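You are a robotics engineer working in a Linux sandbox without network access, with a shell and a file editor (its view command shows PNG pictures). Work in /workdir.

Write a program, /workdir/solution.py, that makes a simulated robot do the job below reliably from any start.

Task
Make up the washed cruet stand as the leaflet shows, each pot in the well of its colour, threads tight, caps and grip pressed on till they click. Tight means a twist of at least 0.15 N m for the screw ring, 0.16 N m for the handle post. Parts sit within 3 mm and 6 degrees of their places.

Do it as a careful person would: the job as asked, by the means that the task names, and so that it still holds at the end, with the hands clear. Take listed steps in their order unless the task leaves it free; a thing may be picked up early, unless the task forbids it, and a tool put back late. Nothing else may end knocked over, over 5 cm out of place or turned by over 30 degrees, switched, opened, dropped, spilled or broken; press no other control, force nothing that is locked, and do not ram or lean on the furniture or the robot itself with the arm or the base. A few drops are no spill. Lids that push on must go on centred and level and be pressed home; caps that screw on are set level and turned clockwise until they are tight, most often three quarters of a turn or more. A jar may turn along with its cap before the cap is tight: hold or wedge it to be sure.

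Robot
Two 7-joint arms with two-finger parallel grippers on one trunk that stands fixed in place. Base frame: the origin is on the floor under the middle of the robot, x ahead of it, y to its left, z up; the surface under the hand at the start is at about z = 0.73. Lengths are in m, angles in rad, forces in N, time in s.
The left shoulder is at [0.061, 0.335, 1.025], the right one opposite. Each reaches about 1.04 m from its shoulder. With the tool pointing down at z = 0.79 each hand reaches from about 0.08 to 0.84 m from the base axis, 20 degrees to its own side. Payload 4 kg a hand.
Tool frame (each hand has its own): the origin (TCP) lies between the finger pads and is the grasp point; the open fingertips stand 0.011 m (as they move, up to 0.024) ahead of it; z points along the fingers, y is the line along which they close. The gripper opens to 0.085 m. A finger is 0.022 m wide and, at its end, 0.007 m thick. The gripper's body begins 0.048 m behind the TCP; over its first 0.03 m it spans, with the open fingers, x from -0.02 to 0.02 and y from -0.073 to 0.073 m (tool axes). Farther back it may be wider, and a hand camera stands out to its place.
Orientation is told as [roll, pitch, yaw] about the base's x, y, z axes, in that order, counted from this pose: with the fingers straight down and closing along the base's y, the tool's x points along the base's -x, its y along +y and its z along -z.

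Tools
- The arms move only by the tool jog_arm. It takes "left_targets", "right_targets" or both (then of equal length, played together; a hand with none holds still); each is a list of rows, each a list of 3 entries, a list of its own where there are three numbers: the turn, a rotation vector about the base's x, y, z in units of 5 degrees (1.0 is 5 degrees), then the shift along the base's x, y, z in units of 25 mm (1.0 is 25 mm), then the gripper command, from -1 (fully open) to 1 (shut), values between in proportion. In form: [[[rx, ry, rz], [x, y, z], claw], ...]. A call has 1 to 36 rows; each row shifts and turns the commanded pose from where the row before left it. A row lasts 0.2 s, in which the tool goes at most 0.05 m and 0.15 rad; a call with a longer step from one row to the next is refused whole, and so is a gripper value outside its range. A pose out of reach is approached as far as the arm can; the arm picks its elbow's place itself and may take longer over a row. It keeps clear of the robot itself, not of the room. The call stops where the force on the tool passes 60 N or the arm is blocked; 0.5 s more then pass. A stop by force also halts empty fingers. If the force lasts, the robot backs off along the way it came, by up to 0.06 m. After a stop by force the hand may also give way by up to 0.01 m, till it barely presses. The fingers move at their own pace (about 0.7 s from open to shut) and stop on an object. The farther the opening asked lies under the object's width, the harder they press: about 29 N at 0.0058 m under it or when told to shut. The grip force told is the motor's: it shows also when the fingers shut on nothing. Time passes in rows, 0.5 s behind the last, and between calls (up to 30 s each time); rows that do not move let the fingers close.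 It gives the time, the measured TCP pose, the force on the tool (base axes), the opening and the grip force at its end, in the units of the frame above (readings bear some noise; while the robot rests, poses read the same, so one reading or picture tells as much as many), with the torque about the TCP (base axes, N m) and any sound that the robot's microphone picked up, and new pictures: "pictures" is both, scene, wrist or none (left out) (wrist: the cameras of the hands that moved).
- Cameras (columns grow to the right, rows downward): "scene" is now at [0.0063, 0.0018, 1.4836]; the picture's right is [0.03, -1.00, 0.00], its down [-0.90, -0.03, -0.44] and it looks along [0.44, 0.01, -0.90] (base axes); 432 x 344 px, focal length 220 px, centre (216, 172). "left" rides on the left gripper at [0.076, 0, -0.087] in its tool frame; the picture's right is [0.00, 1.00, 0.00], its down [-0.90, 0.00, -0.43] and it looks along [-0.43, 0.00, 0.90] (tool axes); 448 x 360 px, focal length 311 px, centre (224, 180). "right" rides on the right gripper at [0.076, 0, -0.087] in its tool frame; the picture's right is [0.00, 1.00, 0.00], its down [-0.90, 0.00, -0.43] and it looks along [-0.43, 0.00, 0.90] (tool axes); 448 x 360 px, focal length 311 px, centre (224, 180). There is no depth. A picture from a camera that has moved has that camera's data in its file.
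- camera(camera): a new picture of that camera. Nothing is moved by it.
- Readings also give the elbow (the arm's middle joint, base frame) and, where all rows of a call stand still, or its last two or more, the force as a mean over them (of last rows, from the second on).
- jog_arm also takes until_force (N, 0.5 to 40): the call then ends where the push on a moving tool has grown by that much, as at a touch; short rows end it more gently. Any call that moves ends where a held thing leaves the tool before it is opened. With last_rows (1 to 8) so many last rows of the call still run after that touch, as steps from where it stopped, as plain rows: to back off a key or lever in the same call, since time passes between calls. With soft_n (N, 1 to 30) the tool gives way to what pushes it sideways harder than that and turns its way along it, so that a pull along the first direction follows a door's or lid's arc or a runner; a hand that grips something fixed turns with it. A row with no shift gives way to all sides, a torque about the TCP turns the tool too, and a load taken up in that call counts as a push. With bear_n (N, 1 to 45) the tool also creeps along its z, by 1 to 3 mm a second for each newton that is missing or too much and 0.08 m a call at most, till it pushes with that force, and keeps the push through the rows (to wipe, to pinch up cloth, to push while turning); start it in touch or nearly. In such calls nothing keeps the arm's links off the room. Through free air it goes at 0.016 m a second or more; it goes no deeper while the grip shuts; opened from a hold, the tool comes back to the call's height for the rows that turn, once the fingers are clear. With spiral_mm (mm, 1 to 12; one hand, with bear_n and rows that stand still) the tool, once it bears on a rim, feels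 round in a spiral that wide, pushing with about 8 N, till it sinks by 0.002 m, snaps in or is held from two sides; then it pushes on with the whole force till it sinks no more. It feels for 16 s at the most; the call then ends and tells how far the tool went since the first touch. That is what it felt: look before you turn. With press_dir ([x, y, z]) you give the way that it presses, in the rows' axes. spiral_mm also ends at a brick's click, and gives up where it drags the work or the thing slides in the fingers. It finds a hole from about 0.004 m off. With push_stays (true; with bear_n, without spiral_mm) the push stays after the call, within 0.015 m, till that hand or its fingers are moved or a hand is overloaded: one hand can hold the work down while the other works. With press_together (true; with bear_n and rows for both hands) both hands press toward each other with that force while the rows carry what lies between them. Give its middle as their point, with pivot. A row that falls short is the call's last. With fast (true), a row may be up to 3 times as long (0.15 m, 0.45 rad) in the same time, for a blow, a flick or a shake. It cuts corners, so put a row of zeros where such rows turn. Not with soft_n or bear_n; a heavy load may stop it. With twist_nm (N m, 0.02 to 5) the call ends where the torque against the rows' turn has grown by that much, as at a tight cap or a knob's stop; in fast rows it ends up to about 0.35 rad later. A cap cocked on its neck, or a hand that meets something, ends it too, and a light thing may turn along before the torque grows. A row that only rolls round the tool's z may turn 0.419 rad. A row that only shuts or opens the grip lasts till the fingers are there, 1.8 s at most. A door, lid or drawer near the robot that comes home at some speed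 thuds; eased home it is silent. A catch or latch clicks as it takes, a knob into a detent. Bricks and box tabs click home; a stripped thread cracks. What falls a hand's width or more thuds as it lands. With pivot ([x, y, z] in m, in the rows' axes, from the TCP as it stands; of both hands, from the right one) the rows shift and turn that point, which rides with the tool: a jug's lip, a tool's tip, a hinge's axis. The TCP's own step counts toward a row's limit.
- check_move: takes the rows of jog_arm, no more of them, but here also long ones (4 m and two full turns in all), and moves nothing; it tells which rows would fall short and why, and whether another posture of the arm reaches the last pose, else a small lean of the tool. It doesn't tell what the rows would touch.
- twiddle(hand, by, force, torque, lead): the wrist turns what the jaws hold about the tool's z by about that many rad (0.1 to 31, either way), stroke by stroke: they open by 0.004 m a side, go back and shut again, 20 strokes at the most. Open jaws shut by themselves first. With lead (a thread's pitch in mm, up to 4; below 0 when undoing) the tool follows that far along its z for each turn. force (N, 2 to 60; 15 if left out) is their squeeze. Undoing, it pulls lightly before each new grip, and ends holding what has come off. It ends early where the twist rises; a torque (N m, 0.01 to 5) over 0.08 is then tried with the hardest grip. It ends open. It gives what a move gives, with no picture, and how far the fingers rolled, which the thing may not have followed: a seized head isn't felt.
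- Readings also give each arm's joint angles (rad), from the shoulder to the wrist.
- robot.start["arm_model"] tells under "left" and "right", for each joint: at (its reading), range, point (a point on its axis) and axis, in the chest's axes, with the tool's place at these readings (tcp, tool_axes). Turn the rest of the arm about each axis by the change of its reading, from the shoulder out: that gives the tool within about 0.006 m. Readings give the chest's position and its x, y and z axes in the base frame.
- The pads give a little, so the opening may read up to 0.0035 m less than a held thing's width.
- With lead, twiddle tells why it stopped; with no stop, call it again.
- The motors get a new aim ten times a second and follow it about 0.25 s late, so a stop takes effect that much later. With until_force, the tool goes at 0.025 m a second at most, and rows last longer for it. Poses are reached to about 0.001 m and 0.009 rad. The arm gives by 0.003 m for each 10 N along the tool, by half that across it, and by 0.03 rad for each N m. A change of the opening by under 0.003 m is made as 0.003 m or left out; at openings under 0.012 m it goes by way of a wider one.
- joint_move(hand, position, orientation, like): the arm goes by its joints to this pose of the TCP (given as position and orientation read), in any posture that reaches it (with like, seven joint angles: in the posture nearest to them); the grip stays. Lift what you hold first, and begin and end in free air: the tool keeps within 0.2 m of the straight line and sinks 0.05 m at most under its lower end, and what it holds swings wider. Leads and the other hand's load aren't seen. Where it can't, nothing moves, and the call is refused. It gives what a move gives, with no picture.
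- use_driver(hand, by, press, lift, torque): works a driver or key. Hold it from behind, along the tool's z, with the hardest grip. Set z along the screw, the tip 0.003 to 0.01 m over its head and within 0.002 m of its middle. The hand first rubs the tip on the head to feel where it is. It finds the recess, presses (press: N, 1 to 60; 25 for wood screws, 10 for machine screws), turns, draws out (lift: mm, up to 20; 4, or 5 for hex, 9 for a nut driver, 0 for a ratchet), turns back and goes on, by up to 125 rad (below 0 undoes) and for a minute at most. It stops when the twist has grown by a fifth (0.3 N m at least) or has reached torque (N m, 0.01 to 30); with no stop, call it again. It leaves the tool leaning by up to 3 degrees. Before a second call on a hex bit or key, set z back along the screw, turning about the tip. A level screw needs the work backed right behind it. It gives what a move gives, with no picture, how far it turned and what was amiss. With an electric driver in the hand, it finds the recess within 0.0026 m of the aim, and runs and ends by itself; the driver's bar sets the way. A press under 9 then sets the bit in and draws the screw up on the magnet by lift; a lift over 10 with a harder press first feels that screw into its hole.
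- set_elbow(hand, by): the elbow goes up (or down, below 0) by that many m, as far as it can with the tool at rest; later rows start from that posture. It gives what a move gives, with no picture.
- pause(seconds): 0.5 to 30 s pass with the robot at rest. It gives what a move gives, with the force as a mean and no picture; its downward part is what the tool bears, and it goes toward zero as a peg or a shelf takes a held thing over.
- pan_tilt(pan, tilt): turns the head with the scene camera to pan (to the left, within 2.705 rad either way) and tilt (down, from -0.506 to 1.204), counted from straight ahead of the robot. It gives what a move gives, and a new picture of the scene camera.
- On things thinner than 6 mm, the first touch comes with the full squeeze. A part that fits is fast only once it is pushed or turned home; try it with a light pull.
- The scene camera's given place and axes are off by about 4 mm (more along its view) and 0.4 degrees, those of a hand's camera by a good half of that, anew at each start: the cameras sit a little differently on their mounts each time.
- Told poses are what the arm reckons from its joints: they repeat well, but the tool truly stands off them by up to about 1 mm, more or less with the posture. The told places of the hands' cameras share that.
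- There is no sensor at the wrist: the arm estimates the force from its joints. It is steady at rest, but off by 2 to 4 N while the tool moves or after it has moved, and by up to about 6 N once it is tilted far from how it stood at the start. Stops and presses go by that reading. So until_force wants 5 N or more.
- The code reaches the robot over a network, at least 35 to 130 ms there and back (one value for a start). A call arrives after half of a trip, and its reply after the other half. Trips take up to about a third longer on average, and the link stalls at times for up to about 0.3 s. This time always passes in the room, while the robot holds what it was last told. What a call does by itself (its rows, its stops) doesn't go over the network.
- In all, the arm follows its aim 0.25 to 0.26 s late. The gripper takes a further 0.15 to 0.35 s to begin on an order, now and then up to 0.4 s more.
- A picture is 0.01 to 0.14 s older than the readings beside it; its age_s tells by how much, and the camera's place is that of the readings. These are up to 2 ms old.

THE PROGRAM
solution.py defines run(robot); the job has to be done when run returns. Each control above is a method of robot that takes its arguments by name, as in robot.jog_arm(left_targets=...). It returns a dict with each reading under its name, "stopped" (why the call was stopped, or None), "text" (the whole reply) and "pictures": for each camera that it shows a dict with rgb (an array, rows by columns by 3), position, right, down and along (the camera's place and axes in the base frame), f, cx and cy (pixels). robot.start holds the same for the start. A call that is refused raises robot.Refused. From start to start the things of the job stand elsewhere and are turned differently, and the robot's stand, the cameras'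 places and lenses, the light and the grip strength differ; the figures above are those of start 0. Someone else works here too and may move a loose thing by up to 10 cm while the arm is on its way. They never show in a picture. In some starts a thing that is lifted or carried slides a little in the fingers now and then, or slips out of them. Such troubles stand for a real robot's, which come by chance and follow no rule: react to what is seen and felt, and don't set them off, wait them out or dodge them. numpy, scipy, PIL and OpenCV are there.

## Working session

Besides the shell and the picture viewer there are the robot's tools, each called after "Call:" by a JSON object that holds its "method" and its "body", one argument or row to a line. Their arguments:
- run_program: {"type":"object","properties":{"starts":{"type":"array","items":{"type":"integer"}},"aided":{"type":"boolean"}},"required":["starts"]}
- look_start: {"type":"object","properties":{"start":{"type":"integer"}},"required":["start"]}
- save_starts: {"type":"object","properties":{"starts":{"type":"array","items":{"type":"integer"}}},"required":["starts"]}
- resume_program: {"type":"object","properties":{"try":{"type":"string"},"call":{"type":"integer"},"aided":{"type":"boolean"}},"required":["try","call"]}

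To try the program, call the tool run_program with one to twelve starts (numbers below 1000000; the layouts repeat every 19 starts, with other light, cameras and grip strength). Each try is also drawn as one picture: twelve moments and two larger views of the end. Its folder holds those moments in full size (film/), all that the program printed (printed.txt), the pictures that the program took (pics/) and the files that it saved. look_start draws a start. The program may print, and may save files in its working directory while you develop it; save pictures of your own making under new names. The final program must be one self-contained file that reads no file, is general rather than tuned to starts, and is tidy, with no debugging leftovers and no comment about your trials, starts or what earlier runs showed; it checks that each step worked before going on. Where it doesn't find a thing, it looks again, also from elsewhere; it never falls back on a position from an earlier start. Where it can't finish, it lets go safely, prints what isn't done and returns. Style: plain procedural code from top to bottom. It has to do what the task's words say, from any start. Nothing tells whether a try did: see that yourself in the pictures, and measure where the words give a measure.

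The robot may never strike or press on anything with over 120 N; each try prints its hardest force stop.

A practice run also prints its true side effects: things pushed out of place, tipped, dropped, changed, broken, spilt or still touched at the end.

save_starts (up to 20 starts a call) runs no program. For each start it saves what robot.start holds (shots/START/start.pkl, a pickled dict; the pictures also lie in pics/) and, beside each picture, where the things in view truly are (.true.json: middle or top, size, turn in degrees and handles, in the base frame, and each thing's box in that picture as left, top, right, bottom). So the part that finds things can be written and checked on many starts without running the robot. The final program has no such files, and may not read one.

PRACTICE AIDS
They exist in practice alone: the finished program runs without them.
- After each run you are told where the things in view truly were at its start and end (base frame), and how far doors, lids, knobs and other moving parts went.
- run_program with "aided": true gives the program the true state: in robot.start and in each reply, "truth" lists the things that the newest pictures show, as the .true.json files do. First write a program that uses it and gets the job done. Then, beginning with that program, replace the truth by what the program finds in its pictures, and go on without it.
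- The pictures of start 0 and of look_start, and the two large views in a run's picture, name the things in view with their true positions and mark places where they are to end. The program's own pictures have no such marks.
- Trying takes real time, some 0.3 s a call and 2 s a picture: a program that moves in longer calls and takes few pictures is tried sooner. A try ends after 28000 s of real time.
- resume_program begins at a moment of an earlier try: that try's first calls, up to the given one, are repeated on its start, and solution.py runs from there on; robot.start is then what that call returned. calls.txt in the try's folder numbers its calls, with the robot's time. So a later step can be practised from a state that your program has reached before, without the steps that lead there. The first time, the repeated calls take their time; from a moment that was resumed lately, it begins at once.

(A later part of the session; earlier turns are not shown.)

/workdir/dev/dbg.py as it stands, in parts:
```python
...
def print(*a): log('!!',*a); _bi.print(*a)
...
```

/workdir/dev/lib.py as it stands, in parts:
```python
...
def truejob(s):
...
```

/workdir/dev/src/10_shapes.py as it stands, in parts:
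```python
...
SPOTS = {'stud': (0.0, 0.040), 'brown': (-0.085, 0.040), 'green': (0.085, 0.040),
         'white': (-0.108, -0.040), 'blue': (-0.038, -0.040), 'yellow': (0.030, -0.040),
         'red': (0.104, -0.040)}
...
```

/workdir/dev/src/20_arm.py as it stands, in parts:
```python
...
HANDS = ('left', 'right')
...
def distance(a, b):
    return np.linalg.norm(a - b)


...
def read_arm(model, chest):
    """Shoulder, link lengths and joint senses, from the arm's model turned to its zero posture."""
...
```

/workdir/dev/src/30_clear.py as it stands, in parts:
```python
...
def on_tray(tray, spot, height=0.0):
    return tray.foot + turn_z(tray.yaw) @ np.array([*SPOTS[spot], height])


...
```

```bash
cd /workdir && cat dev/mock.py; python3 - <<'E'
import pickle
s=pickle.load(open('shots/0/start.pkl','rb'))
m=s['arm_model']['right']
print(m['range'])
print(s['arm_model']['left']['range'])
E
```

```text
# kinematic stand-in: real planner and motion code, vision replaced by the detected start poses
from mkviews import *
import lib, sys, io
G=lib.__dict__
class Refused(Exception): pass
class Robot:
    Refused=Refused
    def __init__(s,lay):
        s.start=pickle.load(open(f'/workdir/shots/{lay}/start.pkl','rb')); s.now=dict(s.start); j=Thing(now=s.start)
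        s.P={h:pose(j,h) for h in HANDS}; s.arms={h:read_arm(s.start['arm_model'][h],np.array(s.start['chest position'])) for h in HANDS}; s.t=0; s.n=0; s.pics=0; s.w={h:.085 for h in HANDS}; s.job=None; s.warn=[]; s.jm=0
    def reply(s,h):
        p,R=s.P[h]; r=dict(s.now); r[h+'_position']=p.tolist(); r[h+'_orientation']=Rotation.from_matrix(R@TOOL_DOWN).as_euler('xyz').tolist()
        q=posture(s.arms[h],p,R)
        if q is not None: r[h+'_joint angles']=q.tolist()
        r[h+'_gripper_width']=s.w[h]; r['text']='heard: snap'; r['stopped']=None; r['pictures']={h:None}; s.now=r; s.n+=1; return r
    def jog_arm(s,**k):
        h=[h for h in HANDS if h+'_targets' in k][0]; rows=k[h+'_targets']; assert 1<=len(rows)<=36; job=s.job; s.pics+=k.get('pictures')=='wrist'
        for rv,sh,c in rows:
            rv=np.array(rv)*np.radians(5); sh=np.array(sh)*.025
            if np.linalg.norm(rv)>.15 or np.linalg.norm(sh)>.05 or abs(c)>1: raise Refused('row too long %.3f %.3f'%(np.linalg.norm(rv),np.linalg.norm(sh)))
            p,R=s.P[h]; p,R=s.P[h]=(p+sh,turn(rv)@R); w=(1-c)/2*.085; s.t+=max(.2,np.linalg.norm(sh)/.025*('until_force' in k))
            if abs(w-getattr(s,'c'+h,.085))>.001: s.t+=.8
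            setattr(s,'c'+h,w); s.w[h]=w if w>0 else s.grip
            q=posture(s.arms[h],p,R); who=sys._getframe(3).f_code.co_name+'<'+sys._getframe(4).f_code.co_name
            if q is None or (np.abs(q)>s.arms[h].limits)[[1,3,5]].any(): s.warn.append('reach '+who)
            if job is not None:
                pts=hand_at(p,R,s.w[h]); near=[x for x in located(job) if x is s.cur or (x.step and s.step and x.step.spot==s.step.spot)]
                g=min(room(job,pts,near),ground_gap(job,pts).min()+.002)
                if g<.002: s.warn.append('gap %.3f %s %s'%(g,who,s.cur and s.cur.shape))
                if job.held[h] is not None and job.held[h].foot is None:
                    x=job.held[h]; g=min([part_gap(o,p+part_points(x.shape,x.grip_foot,x.grip_axis)@R.T).min() for o in located(job,near)]+[1])
                    if g<.002: s.warn.append('load %.3f %s %s'%(g,who,x.shape))
        s.t+=.7; r=s.reply(h)
        if 'bear_n' in k: s.P[h]=(s.P[h][0]-GIVE*k['bear_n']*UP,s.P[h][1]) if False else s.P[h]
        return r
    def joint_move(s,hand,position,orientation,like=None):
        if like is not None: s.t+=np.abs(np.array(like)-s.now[hand+'_joint angles']).max()/.35+1
        else: s.warn.append('no posture')
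        s.jm+=1; s.P[hand]=(np.array(position),Rotation.from_euler('xyz',orientation).as_matrix()@TOOL_DOWN); return s.reply(hand)
def startparts(lay):
    try: return pickle.load(open(f'/workdir/dev/cache/p{lay}.pkl','rb'))
    except FileNotFoundError: pass
    job,vs=surveyed(lay); job.parts=[Thing(shape=a,colour=b,step=None,foot=None,axis=UP,views=[],score=0.,last_seen=None) for a,b,_,_ in STEPS]
    take_stock_of_table(job,vs); out=[(p.shape,p.colour,p.foot,p.axis) for p in job.parts]; pickle.dump(out,open(f'/workdir/dev/cache/p{lay}.pkl','wb')); return out
if __name__=='__main__':
  SP={l:startparts(l) for l in map(int,sys.argv[1:])}
  pu,pd=pick_up,put_down; ms=make_step; G['GIVE']=0.
  for lay in SP:
    rb=Robot(lay); ev=[]; t0=time.time(); rb.cur=rb.step=None
    def fl(job):
        tj=truejob(lay); job.tray,job.board,job.leaflet=tj.tray,tj.board,tj.leaflet
        for h in HANDS: park(job,h)
        survey_views(job,0)
        for p,(a,b,f,ax) in zip(job.parts,SP[lay]): p.foot,p.axis=f,ax
        rb.job=job
    def pu2(job,part,hold):
        rb.grip=hold.width; rb.cur=part
        if hold.polar is not None: ev.append('%s %s %d->%d tool %d cost %.1f'%(hold.hand[0],part.shape,np.degrees(tilt_of(part)),np.degrees(hold.polar),np.degrees(np.arccos(min(1,-hold.R[2,2]))),hold.cost))
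        elif hold.cost>2.5: ev.append('%s direct cost %.1f'%(part.shape,hold.cost))
        pu(job,part,hold)
    def ms2(job,step): rb.step=step; return ms(job,step)
    tp=tighten_post
    def tp2(job,h,part):
        n=rb.n; tp(job,h,part)
        if rb.n==n: ev.append('NO FOOT GRIP')
    G.update(first_look=fl,make_view=lambda *a:Thing(),remount=lambda *a:0,check_on=lambda *a:0,take_stock=lambda *a:[],follow_tray=lambda *a:True,fit_in_hand=lambda *a:True,shows_seated=lambda *a:True,pick_up=pu2,make_step=ms2,tighten_post=tp2,print=lambda *a:ev.append(' '.join(map(str,a))))
    run(rb)
    from collections import Counter
    sys.stdout.write('%d: %d calls %d pics %d jm %ds cpu %ds | %s\n    %s\n'%(lay,rb.n,rb.pics,rb.jm,rb.t,time.time()-t0,'; '.join(ev[:9]),dict(Counter(rb.warn).most_common(6))))
[[-3.05433, 3.05433], [-2.19911, 2.19911], [-3.05433, 3.05433], [0.03491, 2.53073], [-3.05433, 3.05433], [-2.04204, 2.04204], [-3.05433, 3.05433]]
[[-3.05433, 3.05433], [-2.19911, 2.19911], [-3.05433, 3.05433], [0.03491, 2.53073], [-3.05433, 3.05433], [-2.04204, 2.04204], [-3.05433, 3.05433]]
```

```bash
cd /workdir && sed -n 200,222p runs/020_start38/out.txt | cut -c1-260; echo; sed -n 196,218p runs/020_start42/out.txt | cut -c1-260; echo; sed -n 112,128p runs/020_start49/out.txt | cut -c1-260
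```

```text
   #128 412s let_go  r n3 p[0.4766 -0.3349 0.8515] o[0.002 0.007 -3.14] F[-0.4 -0.7 -0.5] M[0.14 -0.02 0.04] w50.0 q[0.2 0.5 0.3 1.9 -0.2 0.7 0.2] {'pictures': 'wrist'} 
   #129 414s view_of  r n4 p[0.4759 -0.3345 0.9484] o[0.0 0.012 -3.138] F[0.1 -0.2 0.1] M[0.1 0.31 0.11] w85.3 q[0.2 0.3 0.3 1.8 -0.1 1.0 0.1]  
   #130 417s view_of  r n10 p[0.4952 -0.2945 0.9484] o[0.004 0.002 -2.041] F[0.0 -0.6 0.3] M[0.1 0.16 0.17] w85.3 q[0.1 0.4 0.0 1.7 -0.0 1.1 1.0] {'pictures': 'wrist'} 
   #131 421s view_of  r n18 p[0.4954 -0.3744 0.9477] o[0.002 0.002 2.04] F[-0.4 -0.1 0.5] M[0.21 0.14 0.16] w85.3 q[0.3 0.4 0.6 1.7 -0.2 1.1 -0.8] {'pictures': 'wrist'} 
 settle: white shaker [442.4 -334.9 757.1] sh 0.57 sc 3.1 tilt 92.2/90.0 est-true [-0.6 0.2 -2.2] yaw 90.0 
 choose_hold: white shaker [442.4 -334.9 757.1] sh 0.57 sc 3.1 tilt 92.2/90.0 est-true [-0.6 0.2 -2.2] yaw 90.0 right cost 2.1 polar 0.0 tool 42 
   #132 428s pick_up  r n2 p[0.4949 -0.3747 0.9879] o[0.0 0.002 2.042] F[0.7 1.2 -0.2] M[-0.14 0.29 0.22] w54.0 q[0.3 0.4 0.6 1.6 -0.2 1.2 -0.8]  
   #133 435s pick_up joint_move r n0 p[0.4807 -0.3348 0.9884] o[-0.001 -0.731 3.14] F[-1.6 -0.5 1.0] M[0.11 -0.42 0.11] w54.0 q[3.1 -0.9 3.0 0.9 0.1 2.1 0.0]  
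   #134 436s pick_up  r n1 p[0.4806 -0.3345 0.9481] o[-0.002 -0.729 -3.136] F[-0.5 0.2 0.3] M[0.1 -0.1 0.16] w54.0 q[3.0 -0.9 2.9 1.0 0.2 2.0 -0.1]  
   #135 438s pick_up  r n4 p[0.4814 -0.3352 0.8206] o[-0.002 -0.729 -3.136] F[-0.5 -1.1 -0.2] M[0.22 -0.05 -0.02] w54.0 q[2.8 -1.2 2.5 1.1 0.5 1.8 -0.3] {'pictures': 'wrist'} 
 settle: white shaker [443.1 -334.8 758.0] sh 0.52 sc 2.5 tilt 89.7/90.0 est-true [0.1 0.1 0.2] yaw 90.0 
   #136 444s pick_up  r n11 p[0.4822 -0.335 0.7655] o[-0.002 -0.693 3.138] F[0.4 0.2 0.1] M[0.06 -0.03 0.16] w54.0 q[2.8 -1.2 2.5 1.2 0.5 1.6 -0.3] {'until_force': 8} 
   #137 446s pick_up  r n1 p[0.4821 -0.3351 0.766] o[-0.002 -0.688 3.138] F[1.0 0.6 0.4] M[0.11 -0.16 0.15] w39.2 q[2.8 -1.2 2.5 1.2 0.5 1.6 -0.3]  
   #138 449s put_down  r n6 p[0.4822 -0.3348 0.9934] o[0.0 -0.687 3.136] F[0.1 -1.5 -1.1] M[0.26 0.0 -0.04] w39.2 q[2.8 -0.9 2.5 1.0 0.3 2.1 -0.3]  
   REFUSED joint_move it found no way there; nothing moved
!! trouble: it found no way there; nothing moved
   #139 450s empty_hands  r n3 p[0.4822 -0.3347 0.993] o[0.0 -0.687 3.138] F[0.3 -1.4 -0.8] M[0.26 0.01 -0.01] w39.2 q[2.8 -0.9 2.5 1.0 0.3 2.1 -0.3]  
   #140 453s put_down  r n2 p[0.4818 -0.3347 1.0064] o[0.005 -0.686 3.133] F[-0.9 -0.9 0.5] M[0.19 -0.22 -0.16] w39.2 q[3.1 -0.8 3.1 1.0 0.1 2.1 0.0]  ['right hand out of reach, approached as far as the arm can: row 2 (row 2: joint 1, 3, 6 at its end (1 is at 
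   REFUSED joint_move it found no way there; nothing moved
!! trouble: it found no way there; nothing moved
   #141 454s empty_hands  r n3 p[0.4818 -0.3348 1.0064] o[0.005 -0.686 3.133] F[-0.8 -1.0 0.6] M[0.21 -0.22 -0.17] w39.2 q[3.1 -0.8 3.1 1.0 0.1 2.1 0.0]  
   #142 456s put_down  r n2 p[0.4813 -0.3349 1.0078] o[0.005 -0.686 3.133] F[-0.2 -0.3 -1.4] M[0.11 0.04 0.02] w39.2 q[3.1 -0.8 3.0 1.0 0.1 2.1 0.0]  ['right hand out of reach, approached as far as the arm can: row 2 (row 2: joint 1, 3, 6 at its end (1 is at t
   REFUSED joint_move it found no way there; nothing moved

   #124 384s push_home  l n7 p[0.4808 0.129 0.8108] o[0.0 0.011 -2.444] F[0.6 2.3 8.9] M[-0.1 0.3 -0.01] w40.0 q[0.3 0.7 -0.2 1.8 0.2 0.7 -1.3] {'bear_n': 9} 
   #125 385s let_go  l n2 p[0.48 0.1288 0.8109] o[-0.002 0.011 -2.444] F[0.6 0.6 -1.0] M[0.01 0.07 0.02] w50.8 q[0.3 0.7 -0.2 1.8 0.2 0.7 -1.3]  
   #126 386s let_go  l n3 p[0.4805 0.1294 0.8962] o[0.0 0.011 -2.444] F[0.3 0.4 -1.4] M[-0.22 0.13 -0.21] w50.8 q[0.3 0.5 -0.3 1.7 0.2 1.0 -1.3] {'pictures': 'wrist'} 
 follow_tray: True [0.8] [437.0 164.3] 93.73 est-true [0.0 -0.7] -0.27 
 shows_seated: True 0.55 tilt 0.0/0.0 est-true [0.4 0.0 -0.0] yaw 175.0 
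STEP white shaker white
   #127 391s park  l n15 p[0.3316 0.619 1.03] o[0.0 -0.002 -1.03] F[0.8 2.1 -1.9] M[-0.36 0.09 0.01] w50.8 q[-0.6 0.2 0.3 1.7 -0.1 1.3 -1.2]  
   #128 395s view_of  r n17 p[0.6417 -0.2053 0.9479] o[0.002 -0.002 -1.895] F[-0.8 -0.5 1.7] M[0.05 -0.16 -0.02] w85.3 q[-0.0 0.8 -0.5 1.0 0.4 1.4 0.8] {'pictures': 'wrist'} 
   #129 399s view_of  r n18 p[0.655 -0.2852 0.9482] o[0.003 0.003 2.196] F[-0.3 -1.6 3.1] M[0.18 0.16 -0.06] w85.3 q[0.1 0.8 0.0 1.0 -0.0 1.3 -1.0] {'pictures': 'wrist'} 
 settle: white shaker [592.2 -244.9 749.5] sh 0.57 sc 2.8 tilt 89.2/90.0 est-true [1.1 1.6 -0.0] yaw 86.0 
 choose_hold: white shaker [592.2 -244.9 749.5] sh 0.57 sc 2.8 tilt 89.2/90.0 est-true [1.1 1.6 -0.0] yaw 86.0 right cost 3.4 polar 0.0 tool 29 
   #130 405s pick_up  r n2 p[0.6548 -0.2856 0.9877] o[0.003 0.002 2.194] F[0.7 -1.1 1.8] M[0.11 0.14 -0.1] w54.2 q[0.1 0.7 0.0 0.9 -0.0 1.5 -1.0]  
   REFUSED joint_move it found no way there; nothing moved
!! trouble: it found no way there; nothing moved
   #131 407s view_of  r n2 p[0.6549 -0.2854 0.9882] o[0.003 0.002 2.194] F[0.4 -1.2 2.7] M[0.14 0.13 -0.09] w85.3 q[0.1 0.7 0.0 0.9 -0.0 1.5 -1.0]  
   #132 408s view_of  r n3 p[0.651 -0.2842 0.9479] o[0.003 0.002 2.194] F[1.5 -1.6 3.3] M[0.25 0.22 -0.07] w85.3 q[0.1 0.8 0.0 1.1 -0.0 1.3 -1.0] {'pictures': 'wrist'} 
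   #133 412s view_of  r n18 p[0.6382 -0.2042 0.9478] o[0.002 -0.002 -1.885] F[0.4 -0.6 2.1] M[0.25 0.14 0.06] w85.3 q[-0.0 0.8 -0.5 1.1 0.4 1.4 0.8] {'pictures': 'wrist'} 
 settle: white shaker [592.1 -245.0 749.4] sh 0.59 sc 3.1 tilt 89.8/90.0 est-true [1.0 1.4 -0.5] yaw 86.0 
 choose_hold: white shaker [592.1 -245.0 749.4] sh 0.59 sc 3.1 tilt 89.8/90.0 est-true [1.0 1.4 -0.5] yaw 86.0 right cost 4.8 polar 0.0 tool 33 
   #134 421s pick_up  r n2 p[0.6384 -0.2045 0.9879] o[0.002 0.0 -1.885] F[0.8 -0.1 1.2] M[0.03 0.18 0.21] w54.2 q[0.0 0.8 -0.5 1.0 0.3 1.5 0.8]  
   REFUSED joint_move it found no way there; nothing moved
!! trouble: it found no way there; nothing moved
   #135 422s view_of  r n2 p[0.6385 -0.2043 0.9884] o[0.002 0.0 -1.885] F[1.0 0.0 1.8] M[0.01 0.21 0.21] w85.3 q[0.0 0.8 -0.5 1.0 0.3 1.5 0.8]  

   #77 296s pick_up joint_move l n0 p[0.6304 0.5233 0.9911] o[0.001 -0.555 -1.662] F[2.3 0.0 -0.7] M[0.0 0.15 -0.3] w62.5 q[-0.6 1.1 -0.0 0.4 -0.5 2.0 -1.1]  
   #78 296s pick_up  l n1 p[0.6297 0.5236 0.95] o[0.0 -0.557 -1.66] F[-0.8 -0.4 0.4] M[0.17 -0.29 -0.14] w62.5 q[-0.6 1.1 -0.0 0.5 -0.4 1.9 -1.0]  
   #79 298s pick_up  l n4 p[0.6296 0.523 0.8232] o[0.0 -0.557 -1.66] F[0.4 0.4 0.2] M[0.06 -0.09 -0.22] w62.5 q[-0.6 1.2 -0.0 0.7 -0.4 1.6 -0.9] {'pictures': 'wrist'} 
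 take_stock: gone ['cruet'] changed [] 4.1s
 settle: green cruet [626.1 478.5 753.0] sh 0.58 sc 3.2 tilt 92.1/92.0 est-true [-0.9 1.3 -1.7] yaw 179.0 
   #80 306s pick_up  l n13 p[0.6301 0.523 0.7594] o[0.002 -0.564 -1.661] F[0.8 0.0 0.1] M[0.09 0.0 -0.2] w62.5 q[-0.6 1.3 -0.0 0.7 -0.4 1.5 -0.8] {'until_force': 8} 
   #81 308s pick_up  l n1 p[0.63 0.5231 0.7597] o[0.004 -0.564 -1.661] F[0.5 -0.1 0.0] M[0.1 -0.06 -0.17] w46.4 q[-0.6 1.3 -0.0 0.8 -0.4 1.5 -0.8]  
   #82 310s put_down  l n6 p[0.6296 0.5232 0.9971] o[0.002 -0.564 -1.661] F[0.9 0.5 -0.1] M[0.08 -0.06 -0.25] w46.4 q[-0.6 1.1 -0.0 0.3 -0.5 2.0 -1.1]  
   REFUSED joint_move it found no way there; nothing moved
!! trouble: it found no way there; nothing moved
   #83 311s empty_hands  l n3 p[0.6296 0.5234 0.9975] o[0.002 -0.564 -1.661] F[0.9 0.8 -0.8] M[0.01 -0.07 -0.29] w46.4 q[-0.6 1.1 -0.0 0.3 -0.5 2.0 -1.1]  
   #84 314s put_down  l n2 p[0.6221 0.5181 1.0369] o[0.008 -0.557 -1.66] F[0.5 0.6 -1.9] M[-0.08 0.05 -0.42] w46.4 q[-0.6 1.1 -0.6 0.3 0.0 2.1 -1.2]  
   #85 320s put_down joint_move l n0 p[0.4672 0.1861 1.0087] o[0.0 1.042 -2.62] F[-1.6 1.6 -1.5] M[0.07 -0.12 0.02] w46.4 q[1.0 0.4 -0.0 2.2 1.3 1.1 -2.4]  
   #86 321s put_down  l n2 p[0.4673 0.1864 0.9695] o[0.002 1.042 -2.618] F[-1.8 1.9 -2.7] M[0.04 -0.37 0.03] w46.4 q[1.0 0.4 -0.0 2.2 1.3 1.1 -2.6] {'pictures': 'wrist'} 
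 fit_in_hand: True [0.65, 0.31, 0.33, 0.17, 0.29] cruet grip [-36.3 -0.5 28.3] ax -59.4 tilt 0.3/0.0 est-true [-1.8 0.8 -0.1] yaw 53.0 
   #87 325s put_down  l n6 p[0.4709 0.1869 0.7955] o[-0.005 1.04 -2.621] F[-2.8 1.4 -1.7] M[-0.08 -0.08 -0.15] w46.4 q[1.7 1.3 1.0 2.3 1.1 0.0 -2.8]  
   #88 328s put_down  l n8 p[0.4697 0.1877 0.7843] o[-0.002 1.04 -2.616] F[-2.8 1.1 0.0] M[-0.06 -0.11 0.19] w46.4 q[1.7 1.4 1.0 2.2 1.1 0.0 -2.8] {'until_force': 5} ['stopped in row 8 (left hand): the force on the tool changed by as much as was asked']
```

```bash
cd /workdir && grep -h "joint_move" runs/019_*/out.txt runs/020_*/out.txt | grep -v REFUSED | sed 's/ F\[[^]]*\] M\[[^]]*\]//' | cut -c1-200 | head -50; grep -n "joint_move" runs/020_start42/calls.txt | head -5 | cut -c1-400
```

```text
   #6 18s view_of joint_move l n0 p[0.46 0.5294 1.02] o[-0.005 -0.003 -1.603] w85.1 q[-0.4 0.4 0.0 1.5 -0.0 1.3 -1.1]  
   #13 33s view_of joint_move l n0 p[0.5346 -0.0598 1.0204] o[0.003 -0.003 1.696] w85.1 q[0.7 0.8 -0.0 0.7 0.0 1.6 0.8]  
   #64 234s tighten_post joint_move r n0 p[0.5538 0.001 0.9907] o[-0.002 -0.658 -1.047] w42.9 q[0.9 0.9 -0.0 0.9 0.6 1.7 1.2]  
   #74 254s view_of joint_move r n0 p[0.5978 0.0148 0.9884] o[-0.002 0.0 -2.564] w85.1 q[0.6 0.9 0.0 0.7 -0.0 1.6 0.0]  
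   #139 404s park joint_move l n0 p[0.3297 0.6199 1.0697] o[-0.003 -0.002 -2.101] w62.5 q[-0.8 0.2 0.0 1.5 0.0 1.4 -0.2]  
   #167 468s park joint_move r n0 p[0.33 -0.6201 1.07] o[0.005 -0.002 1.269] w54.4 q[-0.8 0.2 0.0 1.5 -0.0 1.4 -1.0]  
   #4 13s park joint_move r n0 p[0.33 -0.6198 1.0699] o[0.002 -0.002 -2.45] w85.1 q[-0.8 0.2 0.0 1.5 0.0 1.4 1.5]  
   #13 34s view_of joint_move l n0 p[0.483 -0.1045 1.0202] o[0.0 -0.004 1.696] w85.1 q[0.8 0.8 -0.0 0.8 0.0 1.6 0.6]  
   #64 242s tighten_post joint_move r n0 p[0.516 -0.0604 0.9899] o[0.002 -0.665 -1.393] w42.8 q[0.8 0.8 -0.0 0.9 0.5 1.8 0.9]  
   #74 262s view_of joint_move r n0 p[0.5576 -0.0501 0.988] o[-0.002 -0.002 -2.624] w85.1 q[0.5 0.7 0.0 1.1 -0.0 1.4 0.0]  
   #88 301s view_of joint_move l n0 p[0.3955 0.5853 0.9882] o[0.0 -0.003 -1.499] w84.8 q[-0.7 0.3 -0.0 1.7 0.0 1.2 -1.0]  
   #92 314s pick_up joint_move l n0 p[0.3965 0.5426 0.9957] o[0.31 0.539 -2.839] w61.9 q[-1.0 0.1 -0.0 2.1 -0.8 0.9 1.3]  
   #98 332s put_down joint_move l n0 p[0.3863 0.1945 1.0122] o[-0.003 -1.047 -2.787] w47.3 q[0.1 0.8 -0.0 1.3 -0.4 2.0 -0.4]  
   #105 345s pick_up joint_move l n0 p[0.3744 0.19 0.9882] o[-0.002 0.0 -2.794] w62.7 q[0.4 0.2 -0.0 1.9 0.0 1.1 -0.8]  
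   #160 475s park joint_move r n0 p[0.33 -0.6204 1.0699] o[-0.004 0.0 0.829] w50.4 q[-0.8 0.2 0.0 1.6 -0.0 1.4 -1.5]  
   #17 50s view_of joint_move r n0 p[0.4485 0.0712 1.0205] o[0.004 -0.002 -3.14] w85.3 q[0.8 0.6 0.0 1.1 0.0 1.5 -0.8]  
   #61 243s tighten_post joint_move r n0 p[0.4542 0.0988 0.9905] o[0.004 -0.665 -0.874] w43.7 q[1.1 0.9 -0.0 0.9 0.6 1.7 1.1]  
   #71 265s view_of joint_move r n0 p[0.493 0.1214 0.9887] o[0.002 0.004 -2.328] w85.3 q[0.8 0.8 0.0 0.8 -0.0 1.5 0.0]  
   #86 312s view_of joint_move r n0 p[0.2714 0.0515 1.0198] o[-0.006 -0.002 0.154] w85.3 q[1.1 0.3 0.0 1.5 0.0 1.3 2.2]  
   #90 323s view_of joint_move r n0 p[0.4486 0.1394 1.0203] o[0.0 -0.002 2.967] w85.3 q[0.9 0.8 0.0 0.8 -0.0 1.6 -1.0]  
   #4 13s park joint_move r n0 p[0.3299 -0.6197 1.0706] o[0.0 0.002 -2.454] w85.3 q[-0.8 0.2 0.0 1.5 -0.0 1.4 1.5]  
   #9 23s view_of joint_move l n0 p[0.3516 0.533 1.0197] o[0.002 0.0 -1.604] w85.3 q[-0.6 0.1 0.1 1.8 -0.0 1.2 -0.9]  
   #16 39s view_of joint_move l n0 p[0.4258 -0.0563 1.0204] o[0.0 0.0 1.702] w85.3 q[0.8 0.6 -0.0 1.2 0.0 1.4 0.6]  
   #27 67s view_of joint_move r n0 p[0.4263 0.0328 1.02] o[-0.004 -0.002 -1.696] w85.3 q[0.8 0.5 -0.0 1.2 0.0 1.4 0.7]  
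   #70 249s tighten_post joint_move r n0 p[0.4586 0.0027 0.99] o[-0.004 -0.66 -1.396] w43.6 q[0.9 0.9 -0.0 0.9 0.5 1.9 0.8]  
   #80 269s view_of joint_move r n0 p[0.4959 0.0189 0.9884] o[-0.002 -0.002 -2.456] w85.3 q[0.7 0.6 -0.0 1.1 0.0 1.4 0.0]  
   #97 312s park joint_move l n0 p[0.3301 0.6207 1.0704] o[0.003 -0.005 -2.332] w56.5 q[-0.8 0.2 0.0 1.5 -0.0 1.4 0.0]  
   #371 1043s park joint_move r n0 p[0.3304 -0.6201 1.0699] o[0.003 0.003 1.01] w26.3 q[-0.8 0.2 0.0 1.5 -0.0 1.4 -1.3]  
   #3 9s park joint_move l n0 p[0.3297 0.62 1.0695] o[0.0 0.002 2.454] w85.3 q[-0.8 0.2 0.0 1.5 -0.0 1.4 1.5]  
   #7 18s park joint_move r n0 p[0.3301 -0.6199 1.0699] o[-0.003 -0.004 -2.451] w85.3 q[-0.8 0.2 -0.0 1.5 0.0 1.4 1.5]  
   #17 42s view_of joint_move l n0 p[0.4074 0.1644 1.0201] o[-0.002 0.002 1.601] w85.3 q[0.4 0.2 -0.0 1.7 0.0 1.2 1.1]  
   #67 250s tighten_post joint_move r n0 p[0.5061 0.0011 0.9898] o[-0.003 -0.661 -1.218] w43.6 q[0.9 0.9 -0.0 0.9 0.6 1.8 1.0]  
   #77 271s view_of joint_move r n0 p[0.5469 0.0171 0.9882] o[0.0 0.0 -2.518] w85.3 q[0.6 0.7 0.0 0.9 -0.0 1.5 0.0]  
   #133 435s pick_up joint_move r n0 p[0.4807 -0.3348 0.9884] o[-0.001 -0.731 3.14] w54.0 q[3.1 -0.9 3.0 0.9 0.1 2.1 0.0]  
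   #6 20s view_of joint_move l n0 p[0.3642 0.6894 1.0211] o[0.0 0.002 -1.6] w85.3 q[-0.8 0.4 0.0 1.4 -0.0 1.3 -0.7]  
   #13 35s view_of joint_move l n0 p[0.4388 0.0995 1.0203] o[0.002 0.0 1.698] w85.3 q[0.5 0.3 -0.0 1.5 0.0 1.3 0.9]  
   #23 58s view_of joint_move r n0 p[0.4476 0.1244 1.0204] o[0.002 -0.002 -3.138] w85.3 q[0.9 0.7 -0.0 0.8 0.0 1.6 -0.9]  
   #67 247s tighten_post joint_move r n0 p[0.3876 0.1684 0.9901] o[-0.002 -0.659 -0.525] w43.7 q[1.3 0.8 -0.0 1.0 0.6 1.5 1.2]  
   #77 268s view_of joint_move r n0 p[0.4229 0.1997 0.9885] o[0.003 0.0 -2.17] w85.3 q[1.0 0.9 -0.0 0.6 0.0 1.6 -0.0]  
   #81 278s park joint_move r n0 p[0.3298 -0.6203 1.0698] o[0.001 0.002 2.328] w85.3 q[-0.8 0.2 0.0 1.5 -0.0 1.4 0.0]  
   #89 297s view_of joint_move l n0 p[0.5367 0.4697 0.9885] o[-0.002 -0.004 -1.845] w85.3 q[-0.3 0.5 0.0 1.4 -0.0 1.3 -1.0]  
   #4 13s park joint_move r n0 p[0.33 -0.6199 1.0702] o[-0.002 -0.002 -2.454] w85.1 q[-0.8 0.2 0.0 1.5 0.0 1.4 1.5]  
   #61 252s tighten_post joint_move r n0 p[0.6505 -0.002 0.9904] o[0.0 -0.663 -0.699] w43.2 q[0.8 0.9 0.0 0.9 0.7 1.4 1.5]  
   #71 274s view_of joint_move r n0 p[0.6529 -0.0135 0.9883] o[0.002 -0.005 -2.644] w85.1 q[0.5 1.1 -0.0 0.3 0.0 1.8 0.0]  
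   #77 296s pick_up joint_move l n0 p[0.6304 0.5233 0.9911] o[0.001 -0.555 -1.662] w62.5 q[-0.6 1.1 -0.0 0.4 -0.5 2.0 -1.1]  
   #85 320s put_down joint_move l n0 p[0.4672 0.1861 1.0087] o[0.0 1.042 -2.62] w46.4 q[1.0 0.4 -0.0 2.2 1.3 1.1 -2.4]  
   #92 340s park joint_move l n0 p[0.3295 0.6201 1.0699] o[0.0 0.004 -0.833] w57.6 q[-0.8 0.2 0.1 1.5 -0.0 1.4 -1.5]  
   #99 374s pick_up joint_move l n0 p[0.4989 0.256 0.9885] o[-0.002 0.0 0.929] w62.5 q[0.2 0.4 0.0 1.6 0.0 1.2 2.1]  
   #176 583s park joint_move l n0 p[0.3297 0.6201 1.0702] o[-0.005 0.0 -1.234] w63.2 q[-0.8 0.2 -0.0 1.5 0.0 1.4 -1.1]  
   #239 751s pick_up joint_move l n0 p[0.4552 0.5005 0.9903] o[0.0 -0.576 -1.543] w40.3 q[-0.7 0.6 0.0 1.4 -0.4 1.6 -0.8]  
6:6 19.5 s joint_move
13:13 35.1 s joint_move
23:23 58.2 s joint_move
67:67 247.0 s joint_move
77:77 268.2 s joint_move
```

```bash
cd /workdir && cat dev/mkviews.py | head -40; cat dev/both.sh; cat > dev/reach.py <<'E'
from mkviews import *
for lay in range(19):
    j=truejob(lay); s=pickle.load(open(f'/workdir/shots/{lay}/start.pkl','rb'))
    arms={h:read_arm(s['arm_model'][h],np.array(s['chest position'])) for h in HANDS}
    d={sp:min(distance(on_tray(j.tray,sp)[:2],a.shoulder[:2]) for a in arms.values()) for sp in SPOTS}
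    print(lay,'board',j.board.foot[:2].round(2),'tray-board',(j.tray.foot-j.board.foot)[:2].round(3),'yaw %.0f'%np.degrees(j.tray.yaw),'stud %.3f max %.3f min %.3f'%(d['stud'],max(d.values()),min(d.values())),arms['left'].shoulder.round(3))
E
python3 dev/reach.py
```

```text
# survey views of a layout with the mounts fitted to the truth (stand-in for the calibration)
from lib import *
def trueparts(s):
    out=[]
    for t in data.truth(s):
        if t['name'] in TNAMES:
            sh=TNAMES[t['name']]; c=np.array(t['centre'])
            out.append(SimpleNamespace(shape=sh,colour=COL[t['name']],centre=c,tilt=t['tilt'],foot=c-UP*HEIGHT[sh]/2,axis=UP.copy()))
    return out
def surveyed(s):
    job=truejob(s); L=data.log(s); vs=[make_view(e['pic'],e['cam'],.085) for e in L[1:]]
    P=[p for p in trueparts(s) if p.tilt<1]
    try: m=pickle.load(open(f'/workdir/dev/cache/m{s}.pkl','rb'))
    except FileNotFoundError:
        m={}
        for h in HANDS:
            x=np.zeros(6); sp=np.array([.002]*3+[.004]*3)
            for reach in (6,5,4,3,2,2):
                F=[]
                for v in vs:
                    if v.camera!=h: continue
                    pts,tg,w=unhidden(joined([tray_edges(job.tray,v)]+[round_edges(p,v) for p in P]),v,[])
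                    if len(pts)<10: continue
                    o,c,pull=edge_offsets(v,pts,tg,reach)
                    F.append((np.c_[-pull@v.axes.T,-np.cross(pts-v.eye,pull)@v.axes.T],o,c*w))
                x+=robust_step(*joined(F),sp,x,reach)
                for v in vs:
                    if v.camera==h: remount(v,x)
            m[h]=x
        pickle.dump(m,open(f'/workdir/dev/cache/m{s}.pkl','wb'))
    for v in vs: remount(v,m[v.camera])
    job.mounts=m
    return job,vs
export OMP_NUM_THREADS=1 OPENBLAS_NUM_THREADS=1; (python3 $1 0 1 2 3 4 5 6 7 8 9 > /tmp/a.txt 2>&1 &  python3 $1 10 11 12 13 14 15 16 17 18 > /tmp/b.txt 2>&1; wait); cat /tmp/a.txt /tmp/b.txt
0 board [ 0.45 -0.01] tray-board [0.02 0.  ] yaw -90 stud 0.555 max 0.555 min 0.431 [0.06  0.335 1.025]
1 board [ 0.55 -0.01] tray-board [ 0.074 -0.015] yaw -75 stud 0.683 max 0.683 min 0.564 [0.06  0.335 1.025]
2 board [ 0.45 -0.06] tray-board [ 0.029 -0.009] yaw -95 stud 0.529 max 0.567 min 0.406 [0.06  0.335 1.025]
3 board [ 0.45 -0.06] tray-board [0.02 0.  ] yaw -90 stud 0.528 max 0.547 min 0.408 [0.06  0.335 1.025]
4 board [0.4  0.14] tray-board [0.037 0.024] yaw 94 stud 0.379 max 0.506 min 0.343 [0.06  0.335 1.025]
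5 board [0.55 0.04] tray-board [0.007 0.038] yaw -25 stud 0.559 max 0.664 min 0.456 [0.06  0.335 1.025]
6 board [0.45 0.04] tray-board [0.02 0.  ] yaw -90 stud 0.539 max 0.539 min 0.415 [0.06  0.336 1.025]
7 board [0.4  0.09] tray-board [0.02 0.  ] yaw -90 stud 0.469 max 0.519 min 0.348 [0.06  0.335 1.025]
8 board [ 0.4  -0.01] tray-board [0.02 0.  ] yaw -90 stud 0.516 max 0.516 min 0.389 [0.06  0.336 1.025]
9 board [0.4  0.04] tray-board [-0.105  0.056] yaw -89 stud 0.364 max 0.426 min 0.234 [0.06  0.336 1.025]
10 board [ 0.5  -0.01] tray-board [0.02 0.  ] yaw -90 stud 0.597 max 0.597 min 0.475 [0.06  0.335 1.025]
11 board [ 0.6  -0.01] tray-board [0.02 0.  ] yaw -90 stud 0.683 max 0.683 min 0.565 [0.06  0.336 1.025]
12 board [ 0.45 -0.01] tray-board [0.02 0.  ] yaw -90 stud 0.555 max 0.555 min 0.431 [0.06  0.335 1.025]
13 board [ 0.4  -0.06] tray-board [0.043 0.022] yaw 93 stud 0.453 max 0.535 min 0.406 [0.06  0.335 1.025]
14 board [ 0.55 -0.06] tray-board [ 0.006 -0.078] yaw -77 stud 0.573 max 0.591 min 0.488 [0.06  0.335 1.025]
15 board [0.4  0.19] tray-board [0.02 0.  ] yaw -90 stud 0.426 max 0.462 min 0.322 [0.06  0.336 1.025]
16 board [0.55 0.14] tray-board [0.02 0.  ] yaw -90 stud 0.584 max 0.617 min 0.478 [0.06  0.335 1.025]
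17 board [0.45 0.04] tray-board [0.02 0.  ] yaw -90 stud 0.538 max 0.538 min 0.415 [0.06  0.335 1.025]
18 board [ 0.4  -0.06] tray-board [0.02 0.  ] yaw -90 stud 0.486 max 0.506 min 0.363 [0.06  0.335 1.025]
```

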